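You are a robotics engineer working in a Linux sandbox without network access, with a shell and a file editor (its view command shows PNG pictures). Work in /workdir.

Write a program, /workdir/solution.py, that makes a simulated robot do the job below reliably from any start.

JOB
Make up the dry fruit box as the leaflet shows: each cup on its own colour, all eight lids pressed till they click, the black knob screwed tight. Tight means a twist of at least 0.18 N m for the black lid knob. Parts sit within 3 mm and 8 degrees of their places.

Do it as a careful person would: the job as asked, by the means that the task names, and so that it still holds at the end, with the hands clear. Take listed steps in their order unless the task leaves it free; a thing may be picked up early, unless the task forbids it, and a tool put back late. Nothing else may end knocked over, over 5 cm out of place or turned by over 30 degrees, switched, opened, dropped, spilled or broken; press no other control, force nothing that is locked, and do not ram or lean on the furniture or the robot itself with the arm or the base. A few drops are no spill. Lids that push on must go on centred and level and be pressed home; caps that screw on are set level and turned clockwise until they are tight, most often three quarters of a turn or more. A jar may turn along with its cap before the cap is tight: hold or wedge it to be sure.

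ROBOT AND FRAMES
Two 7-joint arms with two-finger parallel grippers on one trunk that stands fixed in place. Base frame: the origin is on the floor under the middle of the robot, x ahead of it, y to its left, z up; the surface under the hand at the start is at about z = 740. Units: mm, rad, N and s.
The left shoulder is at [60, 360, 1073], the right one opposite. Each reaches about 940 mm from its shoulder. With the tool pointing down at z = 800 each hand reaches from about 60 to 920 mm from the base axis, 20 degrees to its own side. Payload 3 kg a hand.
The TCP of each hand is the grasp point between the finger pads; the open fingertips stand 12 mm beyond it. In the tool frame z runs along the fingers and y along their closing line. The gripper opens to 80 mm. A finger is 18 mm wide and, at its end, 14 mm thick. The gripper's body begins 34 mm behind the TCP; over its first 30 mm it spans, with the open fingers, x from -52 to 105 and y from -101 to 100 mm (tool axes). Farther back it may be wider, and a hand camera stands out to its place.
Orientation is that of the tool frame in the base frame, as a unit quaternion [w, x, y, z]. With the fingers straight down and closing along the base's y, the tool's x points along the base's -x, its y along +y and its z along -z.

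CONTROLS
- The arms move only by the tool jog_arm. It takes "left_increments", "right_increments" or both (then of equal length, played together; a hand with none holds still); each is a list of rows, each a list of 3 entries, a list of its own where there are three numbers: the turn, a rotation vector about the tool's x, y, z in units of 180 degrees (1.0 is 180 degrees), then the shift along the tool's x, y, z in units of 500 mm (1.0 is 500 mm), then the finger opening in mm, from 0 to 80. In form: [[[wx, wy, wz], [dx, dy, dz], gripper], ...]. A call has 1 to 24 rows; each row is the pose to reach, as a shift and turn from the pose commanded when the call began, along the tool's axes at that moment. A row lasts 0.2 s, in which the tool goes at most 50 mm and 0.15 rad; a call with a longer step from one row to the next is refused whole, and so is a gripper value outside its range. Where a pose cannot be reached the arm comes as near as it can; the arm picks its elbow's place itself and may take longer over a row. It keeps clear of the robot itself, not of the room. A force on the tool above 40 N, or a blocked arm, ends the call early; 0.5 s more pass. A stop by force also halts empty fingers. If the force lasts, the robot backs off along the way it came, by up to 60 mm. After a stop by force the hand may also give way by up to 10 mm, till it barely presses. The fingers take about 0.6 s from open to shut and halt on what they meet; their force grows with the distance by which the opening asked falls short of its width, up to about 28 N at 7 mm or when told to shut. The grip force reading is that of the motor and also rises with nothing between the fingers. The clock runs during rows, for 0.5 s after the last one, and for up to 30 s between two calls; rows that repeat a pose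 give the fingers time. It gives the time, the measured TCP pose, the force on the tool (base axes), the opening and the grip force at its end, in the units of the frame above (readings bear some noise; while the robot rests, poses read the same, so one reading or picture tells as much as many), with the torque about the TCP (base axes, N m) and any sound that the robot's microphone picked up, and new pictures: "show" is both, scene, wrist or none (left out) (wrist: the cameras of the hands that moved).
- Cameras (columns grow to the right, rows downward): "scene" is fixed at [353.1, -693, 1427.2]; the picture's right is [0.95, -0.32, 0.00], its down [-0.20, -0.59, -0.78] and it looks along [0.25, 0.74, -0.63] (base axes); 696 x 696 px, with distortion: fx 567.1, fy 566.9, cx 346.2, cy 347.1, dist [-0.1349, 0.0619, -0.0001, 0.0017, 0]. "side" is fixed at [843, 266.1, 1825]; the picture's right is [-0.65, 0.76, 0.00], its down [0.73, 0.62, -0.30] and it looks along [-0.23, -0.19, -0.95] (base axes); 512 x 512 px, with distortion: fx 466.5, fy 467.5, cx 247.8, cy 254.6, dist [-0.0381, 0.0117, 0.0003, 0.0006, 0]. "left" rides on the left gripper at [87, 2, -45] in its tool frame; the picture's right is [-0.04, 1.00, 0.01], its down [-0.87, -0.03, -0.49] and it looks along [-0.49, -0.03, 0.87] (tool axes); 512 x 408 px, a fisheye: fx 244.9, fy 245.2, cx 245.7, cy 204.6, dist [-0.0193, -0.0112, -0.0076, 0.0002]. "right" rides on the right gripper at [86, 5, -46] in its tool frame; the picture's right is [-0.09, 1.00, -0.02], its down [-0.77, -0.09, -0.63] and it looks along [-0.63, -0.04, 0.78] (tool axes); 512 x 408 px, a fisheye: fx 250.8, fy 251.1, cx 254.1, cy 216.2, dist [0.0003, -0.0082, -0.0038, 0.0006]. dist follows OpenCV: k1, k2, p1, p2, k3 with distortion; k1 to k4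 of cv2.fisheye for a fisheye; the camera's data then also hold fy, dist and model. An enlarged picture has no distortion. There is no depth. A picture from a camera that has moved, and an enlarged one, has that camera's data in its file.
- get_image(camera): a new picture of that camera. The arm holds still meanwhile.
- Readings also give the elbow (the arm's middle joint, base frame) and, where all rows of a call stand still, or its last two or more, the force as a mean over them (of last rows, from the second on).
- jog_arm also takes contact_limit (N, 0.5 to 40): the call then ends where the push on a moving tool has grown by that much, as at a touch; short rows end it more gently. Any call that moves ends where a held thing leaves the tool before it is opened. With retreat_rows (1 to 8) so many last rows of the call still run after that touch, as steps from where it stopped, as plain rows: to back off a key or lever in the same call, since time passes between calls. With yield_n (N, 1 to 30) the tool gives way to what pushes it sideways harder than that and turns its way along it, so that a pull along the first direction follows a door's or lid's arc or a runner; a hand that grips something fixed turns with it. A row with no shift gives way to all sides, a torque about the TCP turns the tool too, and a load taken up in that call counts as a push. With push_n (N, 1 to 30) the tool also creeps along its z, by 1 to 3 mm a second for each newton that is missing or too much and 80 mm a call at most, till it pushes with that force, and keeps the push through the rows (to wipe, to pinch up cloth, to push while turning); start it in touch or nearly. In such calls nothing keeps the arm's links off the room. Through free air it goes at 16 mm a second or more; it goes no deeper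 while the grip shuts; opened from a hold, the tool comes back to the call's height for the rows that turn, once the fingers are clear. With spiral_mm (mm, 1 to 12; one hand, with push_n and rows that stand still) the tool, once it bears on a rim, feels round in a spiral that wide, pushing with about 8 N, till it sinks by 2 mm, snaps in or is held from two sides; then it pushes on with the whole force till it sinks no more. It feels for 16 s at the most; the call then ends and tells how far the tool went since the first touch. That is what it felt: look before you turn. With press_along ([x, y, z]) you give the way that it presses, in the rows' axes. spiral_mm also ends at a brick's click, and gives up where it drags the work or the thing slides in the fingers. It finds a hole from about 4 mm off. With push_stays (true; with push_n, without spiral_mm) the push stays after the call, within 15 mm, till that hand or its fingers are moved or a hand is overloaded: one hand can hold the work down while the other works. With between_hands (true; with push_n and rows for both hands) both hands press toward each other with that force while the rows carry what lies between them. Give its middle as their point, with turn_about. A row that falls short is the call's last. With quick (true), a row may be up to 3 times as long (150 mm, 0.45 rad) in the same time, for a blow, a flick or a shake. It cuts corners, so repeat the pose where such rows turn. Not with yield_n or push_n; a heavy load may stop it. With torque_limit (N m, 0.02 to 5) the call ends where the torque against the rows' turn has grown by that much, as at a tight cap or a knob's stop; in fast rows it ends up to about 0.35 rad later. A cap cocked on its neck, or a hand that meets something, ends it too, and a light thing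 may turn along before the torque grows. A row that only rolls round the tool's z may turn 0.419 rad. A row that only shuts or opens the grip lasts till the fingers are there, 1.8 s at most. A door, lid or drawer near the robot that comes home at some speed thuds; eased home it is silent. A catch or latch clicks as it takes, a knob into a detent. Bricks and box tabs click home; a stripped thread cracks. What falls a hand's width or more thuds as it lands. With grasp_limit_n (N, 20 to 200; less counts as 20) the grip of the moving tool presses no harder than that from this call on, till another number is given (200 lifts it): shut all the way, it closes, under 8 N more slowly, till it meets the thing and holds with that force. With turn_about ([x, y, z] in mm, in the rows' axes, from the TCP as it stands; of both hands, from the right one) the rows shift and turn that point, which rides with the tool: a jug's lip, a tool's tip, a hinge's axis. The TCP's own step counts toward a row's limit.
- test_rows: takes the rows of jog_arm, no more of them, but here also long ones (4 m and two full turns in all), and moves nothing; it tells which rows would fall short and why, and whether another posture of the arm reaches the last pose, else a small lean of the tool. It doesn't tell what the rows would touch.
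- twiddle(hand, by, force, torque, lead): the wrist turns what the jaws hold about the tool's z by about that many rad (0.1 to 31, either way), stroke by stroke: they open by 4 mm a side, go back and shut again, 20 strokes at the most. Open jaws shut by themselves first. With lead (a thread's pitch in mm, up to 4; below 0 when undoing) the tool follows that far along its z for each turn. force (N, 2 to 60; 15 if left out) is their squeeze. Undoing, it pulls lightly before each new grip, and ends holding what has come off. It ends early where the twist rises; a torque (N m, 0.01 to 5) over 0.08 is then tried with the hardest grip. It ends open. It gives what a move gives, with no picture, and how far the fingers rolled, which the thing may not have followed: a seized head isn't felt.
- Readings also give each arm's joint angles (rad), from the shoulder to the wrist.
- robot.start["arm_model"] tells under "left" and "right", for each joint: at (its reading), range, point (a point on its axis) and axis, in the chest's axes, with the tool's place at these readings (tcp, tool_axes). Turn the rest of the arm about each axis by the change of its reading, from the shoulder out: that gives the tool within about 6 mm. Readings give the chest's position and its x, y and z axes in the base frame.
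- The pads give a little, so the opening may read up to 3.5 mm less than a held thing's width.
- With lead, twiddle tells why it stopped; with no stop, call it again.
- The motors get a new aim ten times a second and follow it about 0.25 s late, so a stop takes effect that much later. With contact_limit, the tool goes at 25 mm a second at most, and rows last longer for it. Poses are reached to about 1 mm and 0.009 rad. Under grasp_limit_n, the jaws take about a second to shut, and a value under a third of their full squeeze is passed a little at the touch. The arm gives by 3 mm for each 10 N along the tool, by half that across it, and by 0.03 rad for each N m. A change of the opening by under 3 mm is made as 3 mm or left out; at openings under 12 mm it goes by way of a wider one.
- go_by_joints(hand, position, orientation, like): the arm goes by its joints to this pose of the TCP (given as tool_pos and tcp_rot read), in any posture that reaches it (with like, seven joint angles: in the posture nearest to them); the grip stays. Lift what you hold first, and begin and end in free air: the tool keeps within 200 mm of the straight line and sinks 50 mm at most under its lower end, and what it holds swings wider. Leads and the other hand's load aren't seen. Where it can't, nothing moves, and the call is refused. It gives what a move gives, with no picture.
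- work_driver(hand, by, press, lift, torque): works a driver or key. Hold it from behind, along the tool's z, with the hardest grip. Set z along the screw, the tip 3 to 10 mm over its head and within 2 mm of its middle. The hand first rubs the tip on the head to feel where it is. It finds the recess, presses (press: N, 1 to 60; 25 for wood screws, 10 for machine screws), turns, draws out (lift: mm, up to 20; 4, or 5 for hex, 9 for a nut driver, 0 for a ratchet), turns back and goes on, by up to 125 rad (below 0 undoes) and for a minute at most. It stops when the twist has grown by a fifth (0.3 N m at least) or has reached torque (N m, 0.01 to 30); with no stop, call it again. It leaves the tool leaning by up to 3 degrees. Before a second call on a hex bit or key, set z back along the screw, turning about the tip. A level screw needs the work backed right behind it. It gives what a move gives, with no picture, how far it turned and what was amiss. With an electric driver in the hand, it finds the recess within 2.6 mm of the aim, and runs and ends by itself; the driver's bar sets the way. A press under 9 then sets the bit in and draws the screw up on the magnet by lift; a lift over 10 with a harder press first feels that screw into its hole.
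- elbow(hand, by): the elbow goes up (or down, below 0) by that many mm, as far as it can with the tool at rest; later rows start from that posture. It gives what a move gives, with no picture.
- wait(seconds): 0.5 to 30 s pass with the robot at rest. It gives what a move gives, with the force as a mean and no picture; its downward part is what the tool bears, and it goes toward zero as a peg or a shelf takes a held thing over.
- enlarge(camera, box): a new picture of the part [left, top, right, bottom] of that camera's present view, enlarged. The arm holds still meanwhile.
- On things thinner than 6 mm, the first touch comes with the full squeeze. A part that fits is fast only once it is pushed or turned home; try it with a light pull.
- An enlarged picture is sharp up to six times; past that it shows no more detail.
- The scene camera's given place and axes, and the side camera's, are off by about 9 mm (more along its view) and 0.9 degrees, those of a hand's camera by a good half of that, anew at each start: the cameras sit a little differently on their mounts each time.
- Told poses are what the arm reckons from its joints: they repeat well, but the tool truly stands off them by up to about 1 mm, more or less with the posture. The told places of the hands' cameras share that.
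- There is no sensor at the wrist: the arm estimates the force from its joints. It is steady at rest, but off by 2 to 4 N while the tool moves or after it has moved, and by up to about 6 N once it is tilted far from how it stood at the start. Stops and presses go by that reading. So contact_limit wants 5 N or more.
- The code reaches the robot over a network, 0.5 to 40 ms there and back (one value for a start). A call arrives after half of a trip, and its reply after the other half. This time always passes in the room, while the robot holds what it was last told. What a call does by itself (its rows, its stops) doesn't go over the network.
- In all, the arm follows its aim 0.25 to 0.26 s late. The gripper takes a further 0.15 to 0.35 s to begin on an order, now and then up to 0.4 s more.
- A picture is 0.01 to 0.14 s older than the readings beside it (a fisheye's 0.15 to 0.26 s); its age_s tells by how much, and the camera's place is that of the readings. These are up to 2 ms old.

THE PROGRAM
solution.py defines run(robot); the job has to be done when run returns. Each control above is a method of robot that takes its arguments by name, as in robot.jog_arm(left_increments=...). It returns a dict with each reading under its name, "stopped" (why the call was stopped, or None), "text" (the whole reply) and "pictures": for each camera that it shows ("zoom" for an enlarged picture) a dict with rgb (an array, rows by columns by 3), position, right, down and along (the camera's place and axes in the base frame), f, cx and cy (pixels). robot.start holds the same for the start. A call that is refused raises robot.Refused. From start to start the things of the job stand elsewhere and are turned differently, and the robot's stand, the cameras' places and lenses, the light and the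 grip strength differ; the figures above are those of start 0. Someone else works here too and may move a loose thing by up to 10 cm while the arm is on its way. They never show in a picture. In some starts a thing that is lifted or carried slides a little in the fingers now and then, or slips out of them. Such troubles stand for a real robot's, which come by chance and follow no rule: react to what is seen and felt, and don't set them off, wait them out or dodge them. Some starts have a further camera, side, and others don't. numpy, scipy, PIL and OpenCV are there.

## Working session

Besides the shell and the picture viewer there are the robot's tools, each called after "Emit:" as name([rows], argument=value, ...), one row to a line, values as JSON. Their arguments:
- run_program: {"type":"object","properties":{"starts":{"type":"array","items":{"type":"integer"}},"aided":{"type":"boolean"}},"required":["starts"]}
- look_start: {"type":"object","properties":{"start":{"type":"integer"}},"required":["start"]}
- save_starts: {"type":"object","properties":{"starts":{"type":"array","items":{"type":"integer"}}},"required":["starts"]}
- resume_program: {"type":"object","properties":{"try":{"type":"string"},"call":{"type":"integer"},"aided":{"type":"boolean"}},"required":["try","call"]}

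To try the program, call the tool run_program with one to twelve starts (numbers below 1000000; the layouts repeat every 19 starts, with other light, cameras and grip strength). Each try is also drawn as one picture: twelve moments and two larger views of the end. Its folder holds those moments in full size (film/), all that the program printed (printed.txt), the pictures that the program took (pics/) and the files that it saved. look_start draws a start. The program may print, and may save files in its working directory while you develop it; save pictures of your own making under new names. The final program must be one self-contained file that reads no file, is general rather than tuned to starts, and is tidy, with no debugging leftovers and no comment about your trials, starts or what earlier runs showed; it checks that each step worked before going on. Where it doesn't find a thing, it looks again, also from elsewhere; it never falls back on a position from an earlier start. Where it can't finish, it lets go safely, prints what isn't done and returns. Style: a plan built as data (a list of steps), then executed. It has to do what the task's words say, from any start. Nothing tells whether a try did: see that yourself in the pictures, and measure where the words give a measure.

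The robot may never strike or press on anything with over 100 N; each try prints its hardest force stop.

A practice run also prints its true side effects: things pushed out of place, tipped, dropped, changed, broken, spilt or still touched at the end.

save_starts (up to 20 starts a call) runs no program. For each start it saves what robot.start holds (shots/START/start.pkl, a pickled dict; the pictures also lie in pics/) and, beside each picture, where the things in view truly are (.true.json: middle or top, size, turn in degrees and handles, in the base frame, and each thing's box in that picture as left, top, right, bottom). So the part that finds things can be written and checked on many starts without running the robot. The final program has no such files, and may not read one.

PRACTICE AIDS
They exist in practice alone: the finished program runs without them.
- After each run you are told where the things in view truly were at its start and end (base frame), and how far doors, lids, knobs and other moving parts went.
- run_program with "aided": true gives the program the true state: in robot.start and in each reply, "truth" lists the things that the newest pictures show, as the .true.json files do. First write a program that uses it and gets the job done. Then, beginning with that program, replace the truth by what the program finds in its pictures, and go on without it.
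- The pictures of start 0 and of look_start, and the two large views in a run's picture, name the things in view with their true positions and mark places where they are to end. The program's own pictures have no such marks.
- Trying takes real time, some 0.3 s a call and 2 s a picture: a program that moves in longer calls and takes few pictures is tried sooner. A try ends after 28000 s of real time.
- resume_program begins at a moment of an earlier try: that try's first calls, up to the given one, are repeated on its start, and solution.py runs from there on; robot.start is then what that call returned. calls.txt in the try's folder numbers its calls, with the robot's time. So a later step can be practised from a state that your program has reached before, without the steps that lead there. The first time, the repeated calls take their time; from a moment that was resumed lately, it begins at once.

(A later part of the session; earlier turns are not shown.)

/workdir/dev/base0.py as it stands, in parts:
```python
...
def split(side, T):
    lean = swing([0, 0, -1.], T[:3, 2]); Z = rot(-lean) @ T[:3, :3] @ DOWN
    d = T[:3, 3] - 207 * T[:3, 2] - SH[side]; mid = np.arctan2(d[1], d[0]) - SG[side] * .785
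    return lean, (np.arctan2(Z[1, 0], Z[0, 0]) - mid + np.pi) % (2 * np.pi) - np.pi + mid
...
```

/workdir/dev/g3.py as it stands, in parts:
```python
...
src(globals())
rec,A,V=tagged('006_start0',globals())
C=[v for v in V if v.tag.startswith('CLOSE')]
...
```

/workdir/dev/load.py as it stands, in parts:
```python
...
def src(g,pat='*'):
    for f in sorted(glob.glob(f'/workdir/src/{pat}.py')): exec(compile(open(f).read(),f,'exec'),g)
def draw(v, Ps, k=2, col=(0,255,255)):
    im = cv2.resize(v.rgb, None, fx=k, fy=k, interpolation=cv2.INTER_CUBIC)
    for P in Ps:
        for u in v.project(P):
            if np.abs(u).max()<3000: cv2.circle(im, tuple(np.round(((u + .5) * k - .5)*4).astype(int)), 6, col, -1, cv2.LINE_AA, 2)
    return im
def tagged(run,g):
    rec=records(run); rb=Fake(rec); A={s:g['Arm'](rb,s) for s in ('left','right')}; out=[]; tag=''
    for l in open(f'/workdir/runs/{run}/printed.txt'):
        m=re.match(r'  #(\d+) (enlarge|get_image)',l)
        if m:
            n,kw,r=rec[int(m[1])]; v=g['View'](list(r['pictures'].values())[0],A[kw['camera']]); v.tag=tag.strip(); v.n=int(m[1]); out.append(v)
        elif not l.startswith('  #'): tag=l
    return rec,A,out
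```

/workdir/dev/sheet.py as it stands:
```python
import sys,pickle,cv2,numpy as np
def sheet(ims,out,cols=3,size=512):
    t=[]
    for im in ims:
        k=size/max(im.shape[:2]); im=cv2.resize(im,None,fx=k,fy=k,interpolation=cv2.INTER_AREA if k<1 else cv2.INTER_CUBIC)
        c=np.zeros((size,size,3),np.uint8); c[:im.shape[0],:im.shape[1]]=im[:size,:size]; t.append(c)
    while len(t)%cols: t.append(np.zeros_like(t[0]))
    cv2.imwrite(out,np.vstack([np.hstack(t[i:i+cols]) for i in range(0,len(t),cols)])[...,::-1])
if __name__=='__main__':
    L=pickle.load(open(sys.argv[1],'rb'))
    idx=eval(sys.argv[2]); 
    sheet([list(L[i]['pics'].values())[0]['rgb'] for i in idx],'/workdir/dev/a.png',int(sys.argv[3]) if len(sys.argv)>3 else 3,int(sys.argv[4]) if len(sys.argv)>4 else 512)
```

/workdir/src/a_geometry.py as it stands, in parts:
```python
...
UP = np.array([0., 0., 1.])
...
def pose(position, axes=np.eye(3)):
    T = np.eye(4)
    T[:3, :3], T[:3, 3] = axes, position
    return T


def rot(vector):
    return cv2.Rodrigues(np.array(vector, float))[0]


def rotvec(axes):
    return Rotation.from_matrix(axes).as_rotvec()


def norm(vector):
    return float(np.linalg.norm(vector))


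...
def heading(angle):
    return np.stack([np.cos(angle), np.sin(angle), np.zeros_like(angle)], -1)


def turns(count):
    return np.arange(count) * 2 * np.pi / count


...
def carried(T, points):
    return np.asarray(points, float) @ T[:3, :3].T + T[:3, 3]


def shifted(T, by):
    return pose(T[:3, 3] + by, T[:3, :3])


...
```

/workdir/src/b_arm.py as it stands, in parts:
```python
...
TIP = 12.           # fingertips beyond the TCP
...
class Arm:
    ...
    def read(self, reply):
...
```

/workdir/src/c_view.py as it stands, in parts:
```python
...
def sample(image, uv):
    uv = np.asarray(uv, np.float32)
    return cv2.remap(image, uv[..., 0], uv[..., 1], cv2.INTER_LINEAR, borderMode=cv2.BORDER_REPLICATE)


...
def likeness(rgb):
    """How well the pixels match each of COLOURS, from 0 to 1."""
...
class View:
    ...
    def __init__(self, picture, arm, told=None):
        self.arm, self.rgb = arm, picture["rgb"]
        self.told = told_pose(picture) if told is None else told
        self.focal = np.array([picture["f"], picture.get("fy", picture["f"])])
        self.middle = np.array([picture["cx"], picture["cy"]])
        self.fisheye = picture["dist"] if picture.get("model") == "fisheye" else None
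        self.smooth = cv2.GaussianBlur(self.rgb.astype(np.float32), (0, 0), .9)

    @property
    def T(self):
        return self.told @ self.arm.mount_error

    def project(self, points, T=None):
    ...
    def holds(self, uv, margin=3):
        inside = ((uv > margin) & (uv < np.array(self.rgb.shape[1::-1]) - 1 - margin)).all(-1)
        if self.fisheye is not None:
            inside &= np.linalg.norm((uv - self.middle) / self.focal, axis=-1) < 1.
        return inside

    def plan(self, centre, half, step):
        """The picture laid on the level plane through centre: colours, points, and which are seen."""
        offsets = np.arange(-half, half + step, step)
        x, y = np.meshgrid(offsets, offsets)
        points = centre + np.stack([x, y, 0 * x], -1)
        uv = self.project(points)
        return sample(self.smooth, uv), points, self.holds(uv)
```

View /workdir/dev/a.png

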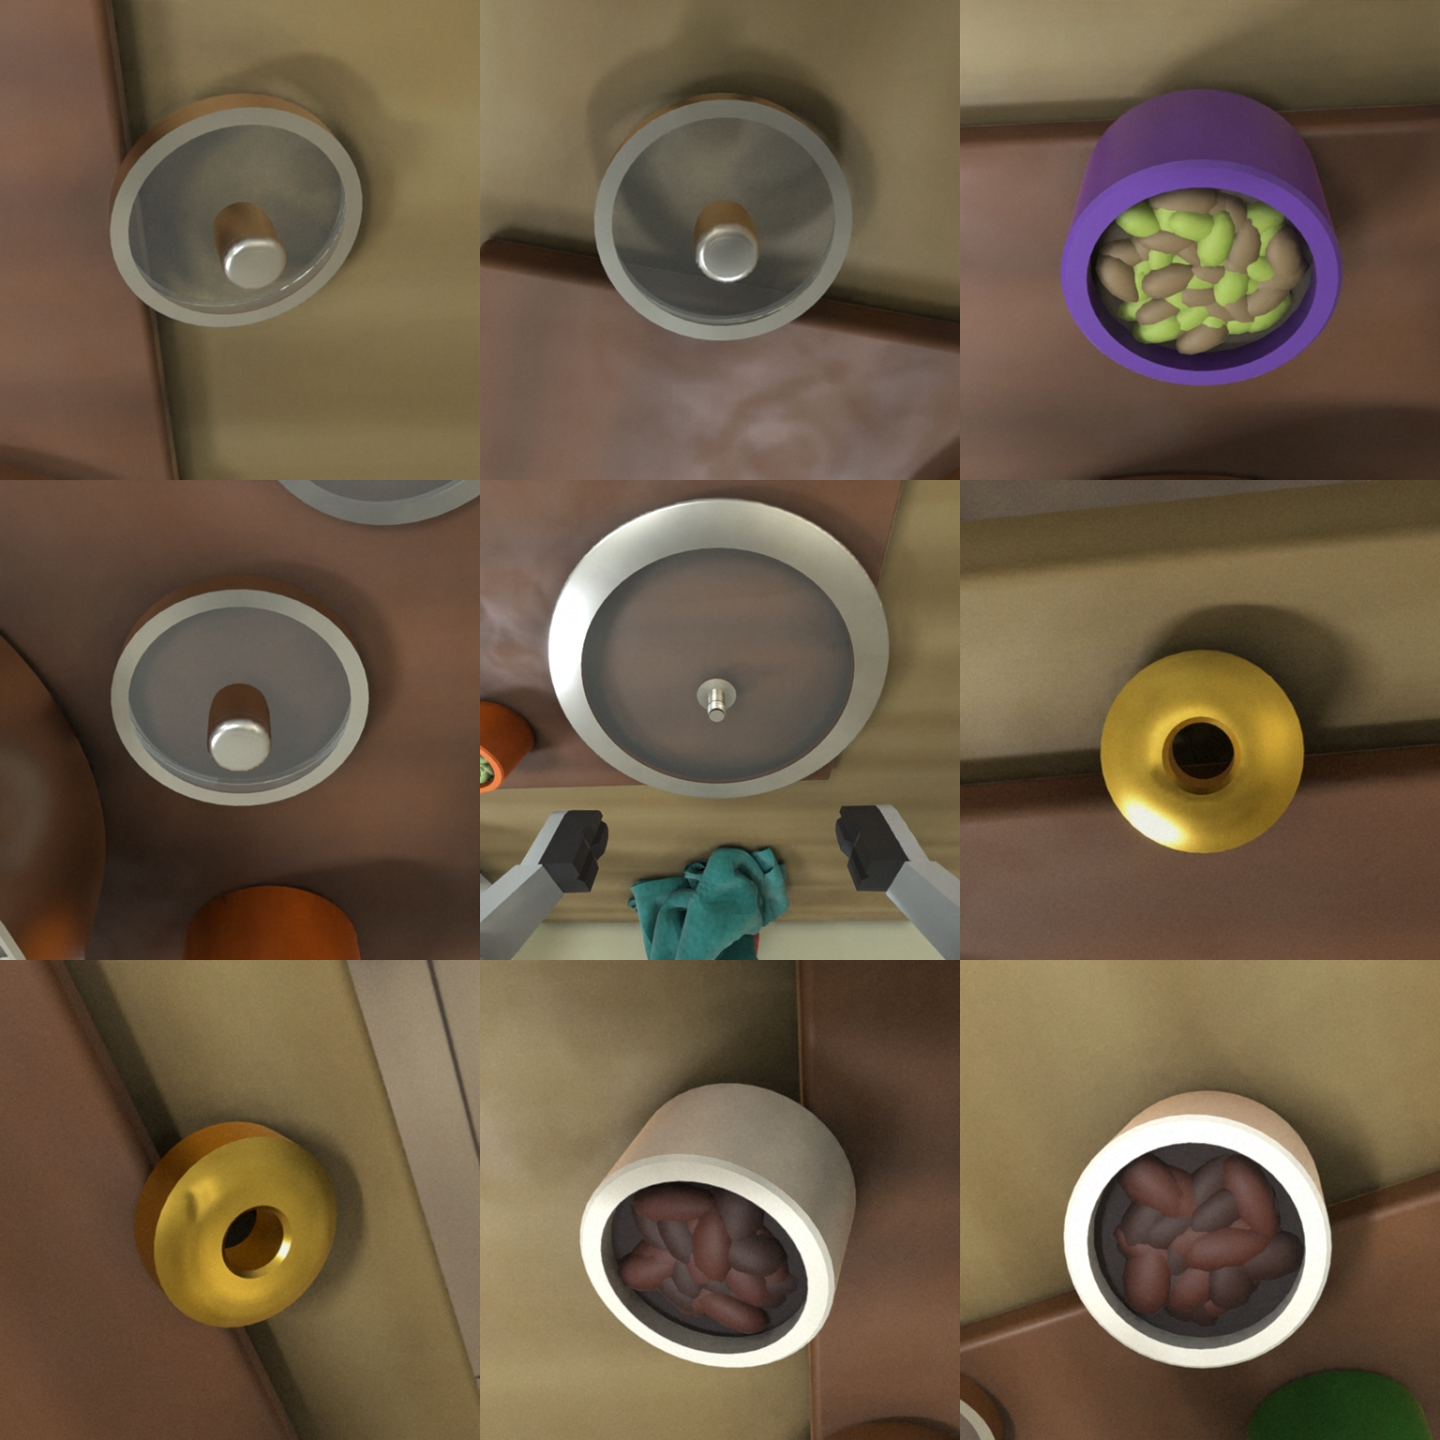

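```bash
cd /workdir && cat > src/d_fit.py <<'E'
# ---------------------------------------------------------------- fitting shapes to pictures

@dataclass(frozen=True)
class Shape:
    """The edges of a part at scale 1, with the origin in the middle of its foot."""
    rings: tuple            # (x, y, radius, height)
    solids: tuple = ()      # (x, y, radius, low, high): cylinders that hide what is behind them
    flanks: tuple = ()      # (radius, low, high): cylinders whose side lines show
    mouth: tuple = ()       # (radius, height): an opening through which all below it is seen

    def outline(self, eye):
        """Points on the edges that show from eye, and the edges' directions there."""
        points, along = [], []
        for x, y, radius, height in self.rings:
            angles = turns(int(np.clip(2.2 * radius, 16, 100)))
            points.append(radius * heading(angles) + [x, y, height])
            along.append(heading(angles + np.pi / 2))
        for radius, low, high in self.flanks:
            if norm(eye[:2]) > max(1.5 * radius, .3 * abs(eye[2])):
                heights = np.arange(low + 1, high, 2.5)[:, None]
                for side in (-1, 1):
                    angle = np.arctan2(eye[1], eye[0]) + side * np.arccos(radius / norm(eye[:2]))
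                    points.append(radius * heading(angle) + heights * UP)
                    along.append(np.ones_like(heights) * UP)
        points, along = np.vstack(points), np.vstack(along)
        rays = eye - points
        rise = np.where(np.abs(rays[:, 2]) < 1e-6, 1e-6, rays[:, 2])
        shows = np.ones(len(points), bool)
        for x, y, radius, low, high in self.solids:
            enter, leave = np.sort(np.clip([(z - points[:, 2]) / rise for z in (low + .3, high - .3)], 0, 1), 0)
            start = points[:, :2] - [x, y]
            nearest = np.clip(-(start * rays[:, :2]).sum(1) / ((rays[:, :2] ** 2).sum(1) + 1e-9), enter, leave)
            shows &= (enter == leave) | (np.linalg.norm(start + nearest[:, None] * rays[:, :2], axis=1) > radius - .3)
        if self.mouth:
            radius, height = self.mouth
            crossing = points + rays * ((height - points[:, 2]) / rise)[:, None]
            shows &= (points[:, 2] > height - 3) | (np.linalg.norm(crossing[:, :2], axis=1) < radius)
        return points[shows], along[shows]


@dataclass(eq=False)
class Thing:
    kind: str
    shape: Shape
    T: np.ndarray
    scale: float
    colour: str = ""
    match: float = 0.       # the share of its outline that was last found in the pictures

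    @property
    def foot(self):
        return self.T[:3, 3]

    @property
    def axis(self):
        return self.T[:3, 2]

    @property
    def tilt(self):
        return float(np.arccos(np.clip(self.T[2, 2], -1, 1)))

    def point(self, height):
        return self.foot + self.axis * height * self.scale

    def trace(self, view):
        """Its outline in a view: the shape's points, their pixels, the normals there, pixels per mm."""
        eye = carried(np.linalg.inv(self.T), view.T[:3, 3]) / self.scale
        points, along = self.shape.outline(eye)
        room = carried(self.T, points * self.scale)
        uv = view.project(room)
        tangent = view.project(room + along @ self.T[:3, :3].T) - uv
        length = np.linalg.norm(tangent, axis=1) + 1e-9
        normal = np.stack([tangent[:, 1], -tangent[:, 0]], 1) / length[:, None]
        keep = view.holds(uv) & ~view.behind_fingers(room)
        return points[keep], uv[keep], normal[keep], float(np.percentile(length, 75))


def find_edges(thing, view, reach):
    """Seeks the edge near each outline point, up to reach (mm) across it."""
    points, uv, normal, density = thing.trace(view)
    if len(points) < 8:
        return (view, points[:0], uv[:0], normal[:0]), np.zeros(0, bool)
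    span = float(np.clip(reach * density, 1.5, 30))
    offsets = np.arange(-span - 1, span + 1.01, .5)
    across = uv[:, None] + normal[:, None] * offsets[:, None]
    tangent = normal[:, None, ::-1] * [1, -1]
    profile = sum(sample(view.smooth, across + k * tangent) for k in (-1.5, 0, 1.5)) / 3
    slope = np.linalg.norm(profile[:, 2:] - profile[:, :-2], axis=-1)
    before, at, after, offsets = slope[:, :-2], slope[:, 1:-1], slope[:, 2:], offsets[2:-2]
    worth = (at >= before) * (at > after) * np.minimum(at, 30) * np.exp(-(offsets / span) ** 2)
    best = np.arange(len(uv)), worth.argmax(1)
    bend = np.minimum(before[best] - 2 * at[best] + after[best], -1e-6)
    offset = offsets[best[1]] + .25 * (before[best] - after[best]) / bend
    found = (worth[best] > 0) & (at[best] > view.faintest)
    close = found & (np.abs(offset) < max(1., .6 * density))
    return (view, points[found], (uv + normal * offset[:, None])[found], normal[found]), close


def leeway(shift=0., rise=0., tilt=0., yaw=0., scale=0., mount=0.):
    """How far each unknown of a fit may be expected to be off; 0 holds it still."""
    return np.array([shift, shift, rise, tilt, tilt, yaw, scale, *[mount * 5] * 3, *[mount * .01] * 3])


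LOOSE = leeway(shift=15, rise=15, tilt=.4)
LEVEL = leeway(shift=15, rise=1.)


def fit(thing, views, slack, reaches=(2.5, 1.8, 1.2, 1.), marks=None):
    """The thing moved so that its outline lies on the edges in the views.

    marks are matches to begin with. With leeway for the mount, the camera's is corrected too.
    """
    free, values = np.flatnonzero(slack), np.zeros(len(slack))
    arm = views[0].arm
    mount, pivot = arm.mount_error, thing.point(thing.shape.rings[0][3])

    def state(x):
        T = pose(pivot + x[:3], rot(x[3:6])) @ shifted(thing.T, -pivot)
        arm.mount_error = mount @ pose(x[7:10], rot(x[10:13]))
        return replace(thing, T=T, scale=thing.scale + x[6])

    def misses(x, matches):
        moved = state(x)
        return np.concatenate([((view.project(carried(moved.T, points * moved.scale)) - uv) * normal).sum(1)
                               for view, points, uv, normal in matches])

    for reach in ([None] * 2 if marks else []) + list(reaches):
        matches = marks if reach is None else [find_edges(state(values), view, reach)[0] for view in views]
        miss = misses(values, matches)
        if len(miss) < 12:
            break
        steps = np.diag(slack)[free] * 1e-3
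        slopes = np.stack([misses(values + step, matches) - miss for step in steps], 1) * 1e3
        change = np.zeros(len(free))
        for _ in range(5):
            left = miss + slopes @ change
            weights = .3 / (1 + (left / max(.5, 2 * np.median(np.abs(left)))) ** 2)
            change = -np.linalg.solve(slopes.T * weights @ slopes + np.eye(len(free)),
                                      slopes.T * weights @ miss + values[free] / slack[free])
        values[free] += change * slack[free]
    result = state(values)
    result.match = agreement(result, views)
    return result


def agreement(thing, views):
    close = np.concatenate([find_edges(thing, view, 1.6)[1] for view in views])
    return float(close.sum() / max(len(close), 30))


E
python - <<'E'
p='/workdir/src/c_view.py'; s=open(p).read()
s=s.replace("""(0, 0), .9)

""","""(0, 0), .9)
        grain = np.median(np.linalg.norm(np.diff(self.smooth[::4], axis=1), axis=-1))
        self.faintest = max(2.5, 3.5 * grain)
        self.opening = arm.width

""")
s=s.replace("""    def plan(self""","""    def behind_fingers(self, points):
        to_tool = self.arm.mount @ np.linalg.inv(self.told)
        eye = carried(to_tool, self.T[:3, 3])
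        rays = carried(to_tool, points) - eye
        hidden = np.zeros(points.shape[:-1], bool)
        for x in (-10., 0., 10.):
            share = (x - eye[0]) / np.minimum(rays[..., 0], -1e-6)
            _, y, z = np.moveaxis(eye + rays * share[..., None], -1, 0)
            out = np.abs(y) - self.opening / 2
            hidden |= (share < 1) & (z < TIP + 1) & (out > -1) & (out < 17 + np.clip(-z, 0, 15))
        return hidden

    def plan(self""")
open(p,'w').write(s)
p='/workdir/dev/load.py'; s=open(p).read()
s=s.replace("""        if m:
            n,kw,r=rec[int(m[1])];""","""        if m:
            last=[r for n,kw,r in rec[:int(m[1])] if isinstance(r,dict) and 't' in r][-1]
            for a in A.values(): a.read(last)
            n,kw,r=rec[int(m[1])];""")
open(p,'w').write(s)
E
cat > dev/g4.py <<'E'
from load import *
src(globals(),'[a-d]*')
from scipy.optimize import least_squares
def spot_box(view,c,half):
    step=2.; rgb,P,seen=view.plan(c,half,step)
    M=[cv2.blur(m*seen,(15,15)) for m in likeness(rgb)]
    best=(0,)
    for yaw,pitch in itertools.product(np.arange(-.5,.53,.05),(58,62,66,70)):
        off=np.round(np.vstack([[0,0,0],pitch*heading(yaw+turns(6))])/step).astype(int)
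        sc=sum(np.max([np.roll(cv2.blur(m,(9,9)),(-j,-i),(0,1)) for i,j,_ in off],0) for m in M)
        if sc.max()>best[0]: best=(sc.max(),P.reshape(-1,3)[sc.argmax()],yaw,pitch)
    return best
def seats(p): return np.vstack([[0,0,0],p*heading(turns(6))])
def boxshape(p=64,r=21.5,H=60,R=99): return Shape(tuple((x,y,r,0) for x,y,_ in seats(p)),mouth=(R-3,H))
def ringfit(t,views,r,z,x=0,y=0,reach=1.5,solids=(),mouth=(),fixz=False):
    for it in range(6):
        u=replace(t,shape=Shape(((x,y,r,z),),solids,(),mouth)); M=[find_edges(u,v,reach)[0] for v in views]
        f=lambda d: np.concatenate([((v.project(carried(t.T,((P-[x,y,z])*(1+d[0]/r)+[x,y,z+d[1]])*t.scale))-uv)*n).sum(1) for v,P,uv,n in M]+[d[1:]*(1e3 if fixz else .01)])
        o=least_squares(f,[0.,0.],loss='soft_l1',f_scale=.4); r+=o.x[0]; z+=o.x[1]
    return round(float(r),2),round(float(z),2),round(float(np.median(np.abs(o.fun))),2)
def calib(run):
    rec,A,V=tagged(run,globals())
    _,c,yaw,_=spot_box(V[0],np.array([660,60,757.]),330); B={}
    for s,a in A.items():
        W=[v for v in V if v.tag.startswith('CAL') and v.arm is a]
        if len(W)<4: continue
        marks=[]
        for v in W:
            sc,cc,yy,pp=spot_box(v,c,130); uv=v.project(carried(pose(cc,rot(UP*yy)),seats(pp)))
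            marks+=[(v,seats(64),uv,np.tile(n,(7,1))) for n in np.eye(2)]
        b=fit(Thing('box',boxshape(),pose(c,rot(UP*yaw)),1.),W,leeway(20,15,0,.2,.08,1),(6,5,4,3,2,1.5,1,1),marks)
        print(run,s,b.foot,round(b.scale*64,2),'yaw',rotvec(b.T[:3,:3])[2].round(4),round(b.match,2),a.mount_error[:3,3],np.degrees(rotvec(a.mount_error[:3,:3])))
        print('   per view',[(fit(b,[v],leeway(10,10,0,.1)).foot-b.foot).round(1).tolist() for v in W])
        B[s]=(b,W)
    return rec,A,V,B
if __name__=='__main__':
  for run in ('006_start3','006_start5','006_start17','006_start0'):
    rec,A,V,B=calib(run)
    for b,W in B.values():
        print('   disc',ringfit(b,W,21.5,0),'rim',ringfit(b,W,99,60,reach=3),'well',[ringfit(b,W,29,6,x,y,2,mouth=(96,60)) for x,y,_ in seats(64)[:3]])
  b,W=B['left']
  sheet([draw(v,[carried(b.T,b.trace(v)[0]*b.scale)]) for v in W[:2]],'a.png',2,800)
E
cd dev; python g4.py
```

```text
006_start3 left [568.74 119.24 744.73] 65.52 yaw 0.1153 0.96 [8.07 2.33 0.59] [-0.25 -0.3   0.1 ]
   per view [[0.3, -0.3, 0.1], [0.3, 0.2, 0.3], [-0.4, 0.3, -0.2], [-0.1, -0.2, 0.3], [-0.1, 0.3, -1.1], [-0.4, -0.2, -0.1]]
006_start3 right [568.49 118.59 748.09] 63.82 yaw 0.1185 0.9 [-2.06  0.62  1.86] [-0.23  0.   -0.02]
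   per view [[0.1, 0.2, 0.3], [-0.2, -0.1, -0.2], [-0.1, 0.1, 0.3], [-0.3, 0.2, -0.1], [0.8, -0.6, 0.2], [0.1, -0.2, -0.0]]
   disc (21.46, -0.12, 0.41) rim (99.85, 58.31, 0.49) well [(27.59, 8.03, 0.63), (28.87, 12.37, 0.41), (29.8, 9.97, 0.41)]
   disc (21.55, -0.04, 0.21) rim (99.84, 57.6, 0.63) well [(28.3, 9.13, 0.42), (29.12, 11.0, 0.54), (29.7, 9.95, 0.39)]
006_start5 left [751.14 141.88 765.05] 58.22 yaw 0.0029 0.97 [-0.82  5.35  4.95] [-0.27 -0.63 -0.44]
   per view [[0.2, 0.1, 0.3], [-0.2, -0.4, -0.5], [-0.1, -0.3, 1.2], [0.1, 0.2, -0.1], [-0.0, -0.0, -0.4], [-0.2, 0.1, -0.1]]
006_start5 right [751.22 143.09 764.91] 58.33 yaw -0.0064 0.87 [ 4.64 -2.18 -4.43] [-0.33  0.11 -0.07]
   per view [[0.5, 0.0, -0.6], [-0.0, -0.0, 0.4], [0.1, -0.1, 0.1], [-0.2, -0.3, 0.1], [-0.3, 0.1, 0.0], [0.1, 1.2, 1.7]]
   disc (21.44, -0.16, 0.28) rim (99.77, 57.77, 0.64) well [(28.43, 9.24, 0.48), (29.39, 10.58, 0.56), (29.78, 9.97, 0.37)]
   disc (21.52, 0.04, 0.21) rim (99.9, 58.7, 0.77) well [(28.26, 9.19, 0.41), (28.75, 9.19, 0.76), (29.69, 10.38, 0.41)]
006_start17 left [ 736.14 -136.6   755.64] 65.69 yaw -0.217 0.97 [ 4.35 -3.64  2.38] [ 0.48 -0.56 -0.17]
   per view [[-0.0, -0.2, 0.0], [-0.1, 0.1, 0.2], [-0.0, -0.1, -0.2], [0.2, 0.1, 0.1], [-0.2, 0.5, -0.4], [0.0, -0.1, -0.1]]
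   disc (21.5, -0.1, 0.14) rim (99.88, 57.51, 0.46) well [(28.43, 9.02, 0.34), (28.43, 8.45, 0.27), (29.27, 8.55, 1.04)]
006_start0 left [673.65  99.23 754.05] 61.1 yaw 0.0067 0.89 [ 1.96 -0.47  5.76] [-0.09 -0.74  0.14]
   per view [[0.5, -0.2, 0.1], [0.0, 0.6, 0.5], [-0.7, -0.4, -1.0], [0.1, -0.0, -0.1], [-0.5, 0.2, -1.1], [-0.1, -0.4, 0.6]]
006_start0 right [673.07  99.3  755.13] 60.81 yaw 0.0011 0.94 [-0.22 -1.92 -1.15] [ 0.34 -0.14 -0.16]
   per view [[0.1, -0.1, 0.2], [-0.5, -0.2, 0.1], [0.2, -0.1, 0.8], [0.1, 0.1, 0.1], [-0.0, 0.1, -0.5], [-0.7, 0.4, 0.5]]
   disc (21.43, -0.18, 0.41) rim (99.71, 58.9, 0.67) well [(28.31, 9.86, 0.89), (29.1, 11.07, 0.63), (29.75, 10.0, 0.47)]
   disc (21.49, 0.04, 0.29) rim (100.07, 58.3, 0.58) well [(28.24, 8.98, 0.41), (28.81, 9.23, 0.76), (29.76, 9.88, 0.6)]
```

View /workdir/dev/a.png

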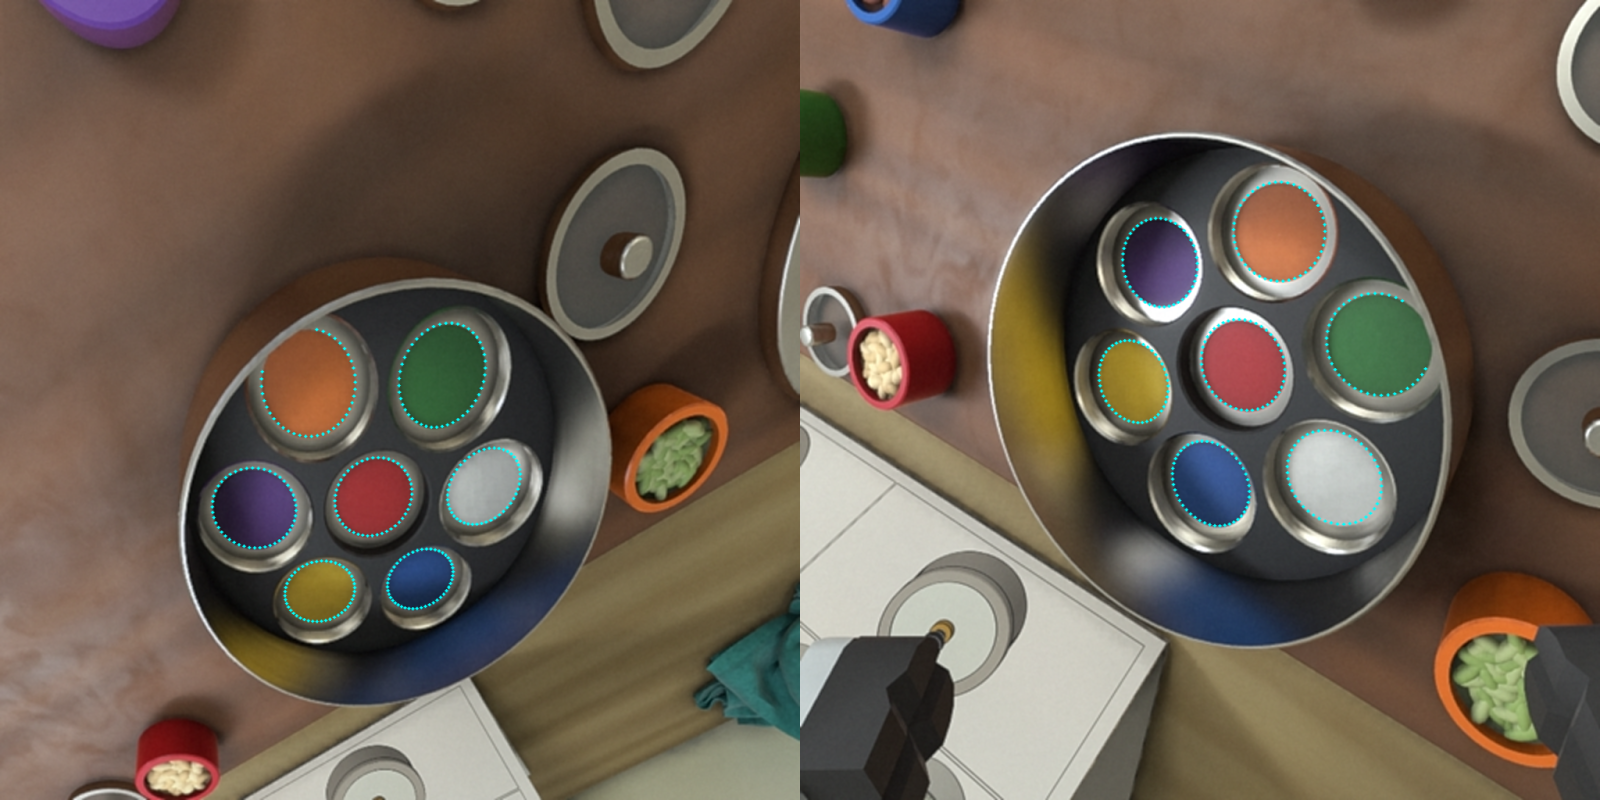

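```bash
cd /workdir/dev && cat > g5.py <<'E'
from g4 import *
SH={'cup':Shape(((0,0,21.5,33.5),(0,0,26.5,33),(0,0,26.5,1)),((0,0,26.5,0,33),),((26.5,1,33),)),
'lid':Shape(((0,0,29.5,8),(0,0,25.5,8),(0,0,6.5,23.5)),((0,0,7,8,23),),((7,8,23),)),
'big':Shape(((0,0,82,12),(0,0,100,12),(0,0,12,13)),((0,0,5,12,33),)),
'collar':Shape(((0,0,17,8),(0,0,6.5,12),(0,0,17,0)),((0,0,17,0,8),))}
out=[]
for run,s in (('006_start0',1.),('006_start3',1.04),('006_start5',.95)):
    rec,A,V,B=calib(run)
    for side,(b,W) in B.items():
        b=fit(replace(b,scale=s*61/64),W,leeway(20,15,0,.2,0,1),(4,3,2,1,1)); print(side,b.foot,A[side].mount_error[:3,3])
    C=[v for v in V if v.tag.startswith('CLOSE')]
    for W in zip(C[::2],C[1::2]):
        m=re.match(r'CLOSE (.*?) (\[.*?\]) (\d+)',W[0].tag); k='big' if 'large' in m[1] else m[1].split()[-1]; P=np.array(eval(m[2])); tilt=np.radians(int(m[3]))
        H={'cup':33.5,'lid':24,'big':33,'collar':12}[k]*s
        c=[]
        for a in turns(12 if tilt else 1):
            R=rot(heading(a)*tilt); c.append(fit(Thing(k,SH[k],pose(P-R[:,2]*H/2,R),s),W,LOOSE if tilt else leeway(10,1e-2)))
        t=max(c,key=lambda t:t.match)
        print(k,P,m[3],'err',t.point(H/2/s)-P,round(np.degrees(t.tilt),1),round(t.match,2),[ringfit(t,W,r,z,solids=t.shape.solids if z<2 else ()) for _,_,r,z in t.shape.rings], round(W[0].faintest,1))
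        if s==1: out.append(draw(W[1],[carried(t.T,t.trace(W[1])[0]*s)]))
sheet(out,'a.png',4,450)
E
python g5.py | grep -v "per view"
```

```text
006_start0 left [673.65  99.23 754.05] 61.1 yaw 0.0067 0.89 [ 1.96 -0.47  5.76] [-0.09 -0.74  0.14]
006_start0 right [673.07  99.3  755.13] 60.81 yaw 0.0011 0.94 [-0.22 -1.92 -1.15] [ 0.34 -0.14 -0.16]
left [673.59  99.25 754.19] [ 2.29 -0.44  6.05]
right [673.14  99.44 754.85] [-0.08 -1.71 -1.52]
lid [525. 516. 758.] 12 err [ 1.19  0.67 -0.76] 12.8 0.92 [(29.45, 8.13, 1.32), (25.41, 8.0, 1.29), (6.24, 22.96, 0.92)] 2.5
cup [484. 114. 768.] 0 err [ 0.65 -0.06 -0.01] 0.0 0.7 [(21.37, 33.33, 2.03), (26.02, 32.4, 1.19), (26.48, 2.22, 1.94)] 2.5
lid [638. 234. 764.] 0 err [ 0.62  0.41 -0.01] 0.0 0.48 [(29.28, 7.23, 1.43), (25.19, 7.06, 1.49), (6.25, 21.64, 1.26)] 2.5
big [700. 402. 768.] 0 err [-2.25  0.49 -0.  ] 0.0 0.35 [(81.59, 12.23, 0.82), (99.64, 11.83, 0.7), (11.18, 16.26, 0.38)] 2.6Traceback (most recent call last):
  File "/workdir/dev/g5.py", line 19, in <module>
    print(k,P,m[3],'err',t.point(H/2/s)-P,round(np.degrees(t.tilt),1),round(t.match,2),[ringfit(t,W,r,z,solids=t.shape.solids if z<2 else ()) for _,_,r,z in t.shape.rings], round(W[0].faintest,1))
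                                                                                        ~~~~~~~^^^^^^^^^^^^^^^^^^^^^^^^^^^^^^^^^^^^^^^^^^^^^^
  File "/workdir/dev/g4.py", line 17, in ringfit
    u=replace(t,shape=Shape(((x,y,r,z),),solids,(),mouth)); M=[find_edges(u,v,reach)[0] for v in views]
                                                               ~~~~~~~~~~^^^^^^^^^^^
  File "/workdir/src/d_fit.py", line 80, in find_edges
    points, uv, normal, density = thing.trace(view)
                                  ~~~~~~~~~~~^^^^^^
  File "/workdir/src/d_fit.py", line 75, in trace
    return points[keep], uv[keep], normal[keep], float(np.percentile(length, 75))
                                                       ~~~~~~~~~~~~~^^^^^^^^^^^^
    return _quantile_unchecked(
        a, q, axis, out, overwrite_input, method, keepdims, weights)
    return _ureduce(a,
                    func=_quantile_ureduce_func,
    ...<5 lines>...
                    overwrite_input=overwrite_input,
                    method=method)
    r = func(a, **kwargs)
    result = _quantile(arr,
                       quantiles=q,
    ...<2 lines>...
                       out=out,
                       weights=wgt)
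    slices_having_nans = np.isnan(arr[-1, ...])
                                  ~~~^^^^^^^^^
IndexError: index -1 is out of bounds for axis 0 with size 0
```

View /workdir/dev/a.png

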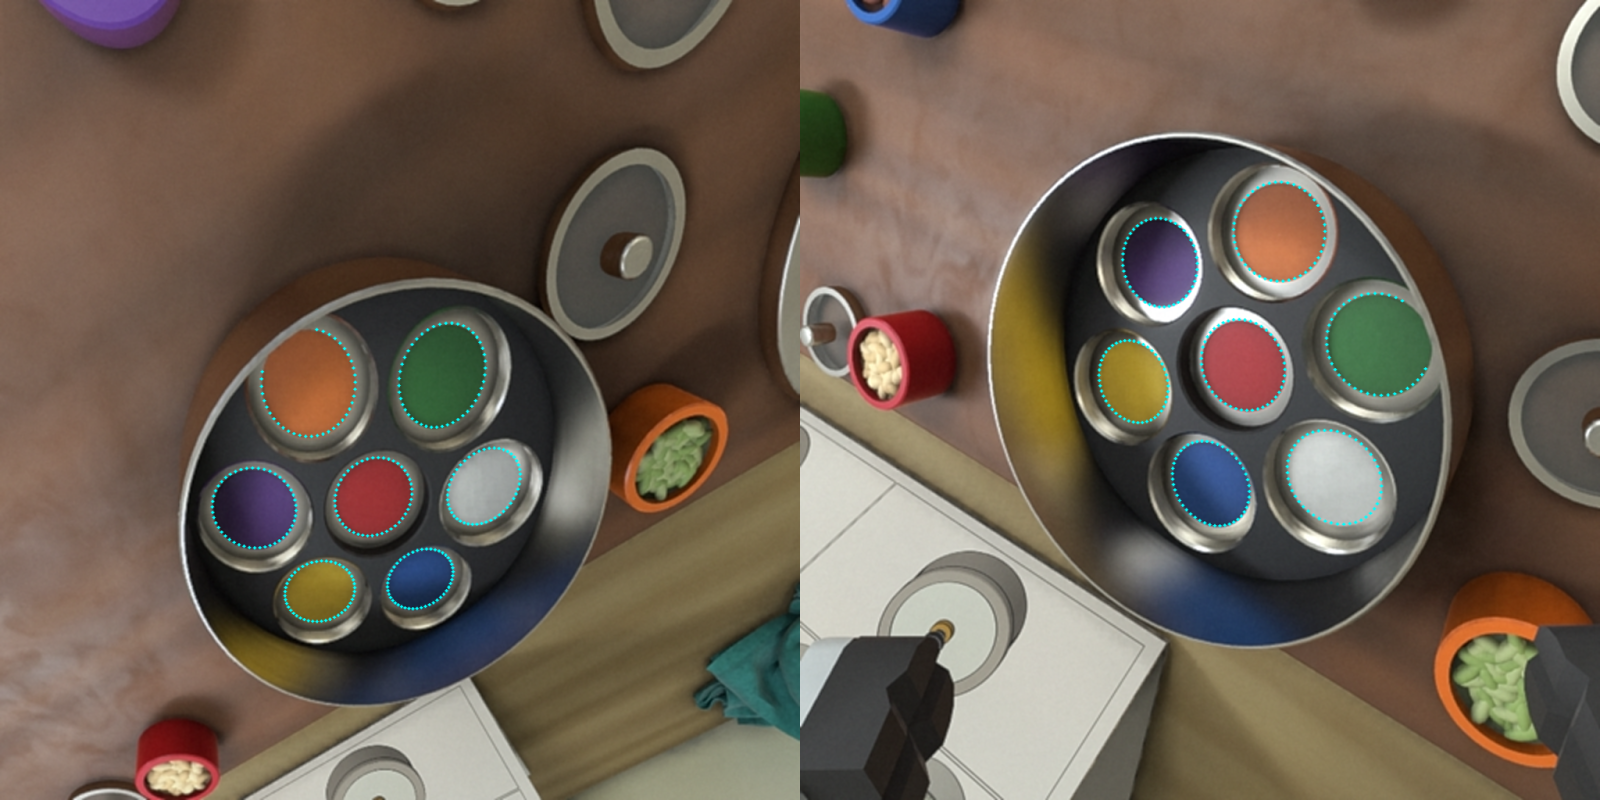

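```bash
cd /workdir/dev && python - <<'E'
p='/workdir/src/d_fit.py'; s=open(p).read()
s=s.replace("float(np.percentile(length, 75))","float(np.max(length[keep], initial=.1))")
open(p,'w').write(s)
E
cat > g5.py <<'E'
from g4 import *
import os
SH={'cup':Shape(((0,0,21.5,33.5),(0,0,26.3,32.7),(0,0,26.5,2)),((0,0,26.5,0,33),),((26.5,2,32),)),
'lid':Shape(((0,0,29.5,7.5),(0,0,25.5,7.5),(0,0,6.3,22.5),(0,0,7,7.5),(0,0,29.5,0)),((0,0,7,7.5,22.5),(0,0,29.5,0,7)),((7,8,22),)),
'big':Shape(((0,0,82,12),(0,0,100,12),(0,0,11.2,16)),((0,0,5,12,33),)),
'collar':Shape(((0,0,17,8),(0,0,6.5,12),(0,0,17,0)),((0,0,17,0,7),))}
def shapefit(D,i,reach=1.2):
    sh=D[0][0].shape; x,y,r,z=sh.rings[i]
    M=[(t,*find_edges(replace(t,shape=Shape((sh.rings[i],),sh.solids)),v,reach)[0]) for t,v in D]
    f=lambda d: np.concatenate([((v.project(carried(t.T,((P-[x,y,z])*(1+d[0]/r)+[x,y,z+d[1]])*t.scale))-uv)*n).sum(1) for t,v,P,uv,n in M])
    o=least_squares(f,[0.,0.],loss='soft_l1',f_scale=.4)
    return (x,y,round(float(r+o.x[0]),2),round(float(z+o.x[1]),2)),round(float(np.median(np.abs(o.fun))),2)
if __name__=='__main__':
  out=[]; DD={}
  for run,s in (('006_start0',1.),('006_start3',1.04),('006_start5',.95)):
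    rec,A,V,B=calib(run)
    for side,(b,W) in B.items():
        b=fit(replace(b,scale=s*61/64),W,leeway(20,15,0,.2,0,1),(4,3,2,1,1))
    C=[v for v in V if v.tag.startswith('CLOSE')]
    for W in zip(C[::2],C[1::2]):
        m=re.match(r'CLOSE (.*?) (\[.*?\]) (\d+)',W[0].tag); k='big' if 'large' in m[1] else m[1].split()[-1]; P=np.array(eval(m[2])); tilt=np.radians(int(m[3]))
        H={'cup':33.5,'lid':24,'big':33,'collar':12}[k]*s
        c=[]
        for a in turns(12 if tilt else 1):
            R=rot(heading(a)*tilt); c.append(fit(Thing(k,SH[k],pose(P-R[:,2]*H/2,R),s),W,LOOSE))
        t=max(c,key=lambda t:t.match)
        D=[(fit(t,[v],LOOSE),v) for v in W]; DD.setdefault(k,[]).extend(D)
        print(k,m[3],'err',t.point(H/2/s)-P,round(np.degrees(t.tilt),1),round(t.match,2),[((u.point(H/2/s)-P).round(1).tolist(),round(float(np.degrees(u.tilt)),1),round(u.match,2)) for u,_ in D])
  for k,D in DD.items():
    for it in range(8):
        sh=D[0][0].shape; R=[shapefit(D,i) for i in range(len(sh.rings))]
        sh=replace(sh,rings=(sh.rings[0],)+tuple(r for r,_ in R[1:])); D=[(fit(replace(t,shape=sh),[v],LOOSE),v) for t,v in D]
    print(k,R,np.round([t.match for t,_ in D],2))
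    for t,v in (D[0],D[-1]): out.append(draw(v,[carried(t.T,t.trace(v)[0]*t.scale)]))
  sheet(out,'a.png',4,450)
E
python g5.py | grep -v -E "per view|^006"
```

```text
lid 12 err [ 1.2   0.75 -0.24] 12.8 0.91 [([0.9, 1.0, -0.3], 12.6, 0.96), ([1.6, 0.3, -0.3], 12.5, 0.91)]
cup 0 err [ 0.74 -0.26 -0.51] 0.4 0.93 [([0.5, 0.1, -0.8], 0.5, 0.98), ([1.0, -0.7, -0.5], 0.3, 0.9)]
lid 0 err [ 1.84 -0.03 -1.98] 0.6 0.94 [([1.3, 0.1, -1.4], 0.4, 0.95), ([2.1, -0.1, -2.0], 0.4, 0.94)]
big 0 err [ 0.22 -0.28 -3.8 ] 1.1 0.61 [([3.6, 0.7, -4.3], 0.5, 0.9), ([2.7, -1.5, -4.8], 0.7, 0.79)]
collar 27 err [ 0.61 -0.41 -0.24] 28.2 0.94 [([1.9, -0.6, -2.2], 27.2, 0.92), ([1.0, 0.9, -2.3], 26.9, 0.94)]
cup 16 err [ 0.53 -0.53 -0.5 ] 16.3 0.99 [([0.4, -0.5, -0.3], 16.1, 0.99), ([0.5, -0.7, -0.3], 16.5, 1.0)]
cup 0 err [ 0.79 -0.63 -0.76] 0.4 0.99 [([0.5, -0.7, -0.7], 0.4, 0.99), ([0.9, -0.7, -0.4], 0.4, 0.99)]
lid 0 err [ 0.54 -0.55 -1.22] 0.5 0.94 [([0.3, -0.4, -0.7], 0.1, 0.91), ([0.6, -0.7, -1.0], 0.0, 0.94)]
cup 0 err [-0.68  0.31 -0.16] 1.0 0.95 [([-1.2, 0.1, 0.9], 0.6, 0.99), ([-0.8, 0.4, -0.5], 2.0, 0.89)]
lid 0 err [0.19 0.71 0.4 ] 0.2 0.93 [([0.2, 0.7, 0.4], 0.2, 0.92), ([0.2, 0.7, 0.4], 0.3, 0.92)]
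big 0 err [ 0.92 -1.14 -1.32] 0.9 0.7 [([2.0, 0.8, -2.1], 0.2, 0.9), ([-0.0, -1.3, -2.4], 0.1, 0.85)]
collar 28 err [0.3  0.51 0.1 ] 29.0 0.85 [([1.5, 0.7, -1.3], 27.4, 0.99), ([0.1, 1.6, -2.2], 28.6, 1.0)]
cup 0 err [-0.78 -0.21 -0.31] 0.2 0.99 [([-0.6, -0.4, -0.9], 0.2, 1.0), ([-0.6, 0.1, -0.3], 0.2, 0.99)]
lid 0 err [-0.08  0.8   0.81] 0.2 0.92 [([0.5, 1.0, 0.6], 0.0, 0.95), ([-0.5, 0.7, 0.4], 0.1, 0.94)]
cup 0 err [-0.74  0.58 -0.95] 1.1 0.93 [([-0.6, 0.3, -0.6], 0.1, 0.99), ([-0.9, 0.6, -1.5], 2.4, 0.9)]
lid 0 err [-1.15  0.32 -3.26] 0.3 0.88 [([-1.8, 0.2, -2.2], 0.4, 0.89), ([-1.1, 0.4, -3.1], 0.4, 0.86)]
big 0 err [ 0.37 -1.12 -2.61] 1.3 0.6 [([2.3, 0.6, -2.5], 0.4, 0.92), ([-0.5, -1.8, -5.7], 0.4, 0.84)]
lid [((0, 0, 29.5, 7.49), 0.08), ((0, 0, 25.49, 7.5), 0.1), ((0, 0, 6.46, 22.19), nan), ((0, 0, 6.52, 7.56), nan), ((0, 0, 29.23, -1.18), 0.34)] [0.96 0.88 0.94 0.93 0.91 0.93 0.91 0.91 0.96 0.95 0.89 0.86]
cup [((0, 0, 21.5, 33.49), 0.12), ((0, 0, 26.47, 32.52), 0.15), ((0, 0, 26.5, 1.63), 0.14)] [0.98 0.94 1.   1.   0.99 0.99 1.   0.87 0.99 0.99 0.99 0.9 ]
big [((0, 0, 82.0, 11.99), 0.09), ((0, 0, 100.83, 11.38), 0.19), ((0, 0, 12.16, 12.12), 0.14)] [1.   0.95 0.99 0.95 0.99 0.97]
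collar [((0, 0, 16.97, 8.1), 0.19), ((0, 0, 6.43, 11.18), 0.1), ((0, 0, 16.93, -0.89), 0.23)] [0.92 0.93 0.94 0.94]
numpy/_core/fromnumeric.py:3860: RuntimeWarning: Mean of empty slice.
  return _methods._mean(a, axis=axis, dtype=dtype,
numpy/_core/_methods.py:144: RuntimeWarning: invalid value encountered in scalar divide
  ret = ret.dtype.type(ret / rcount)
```

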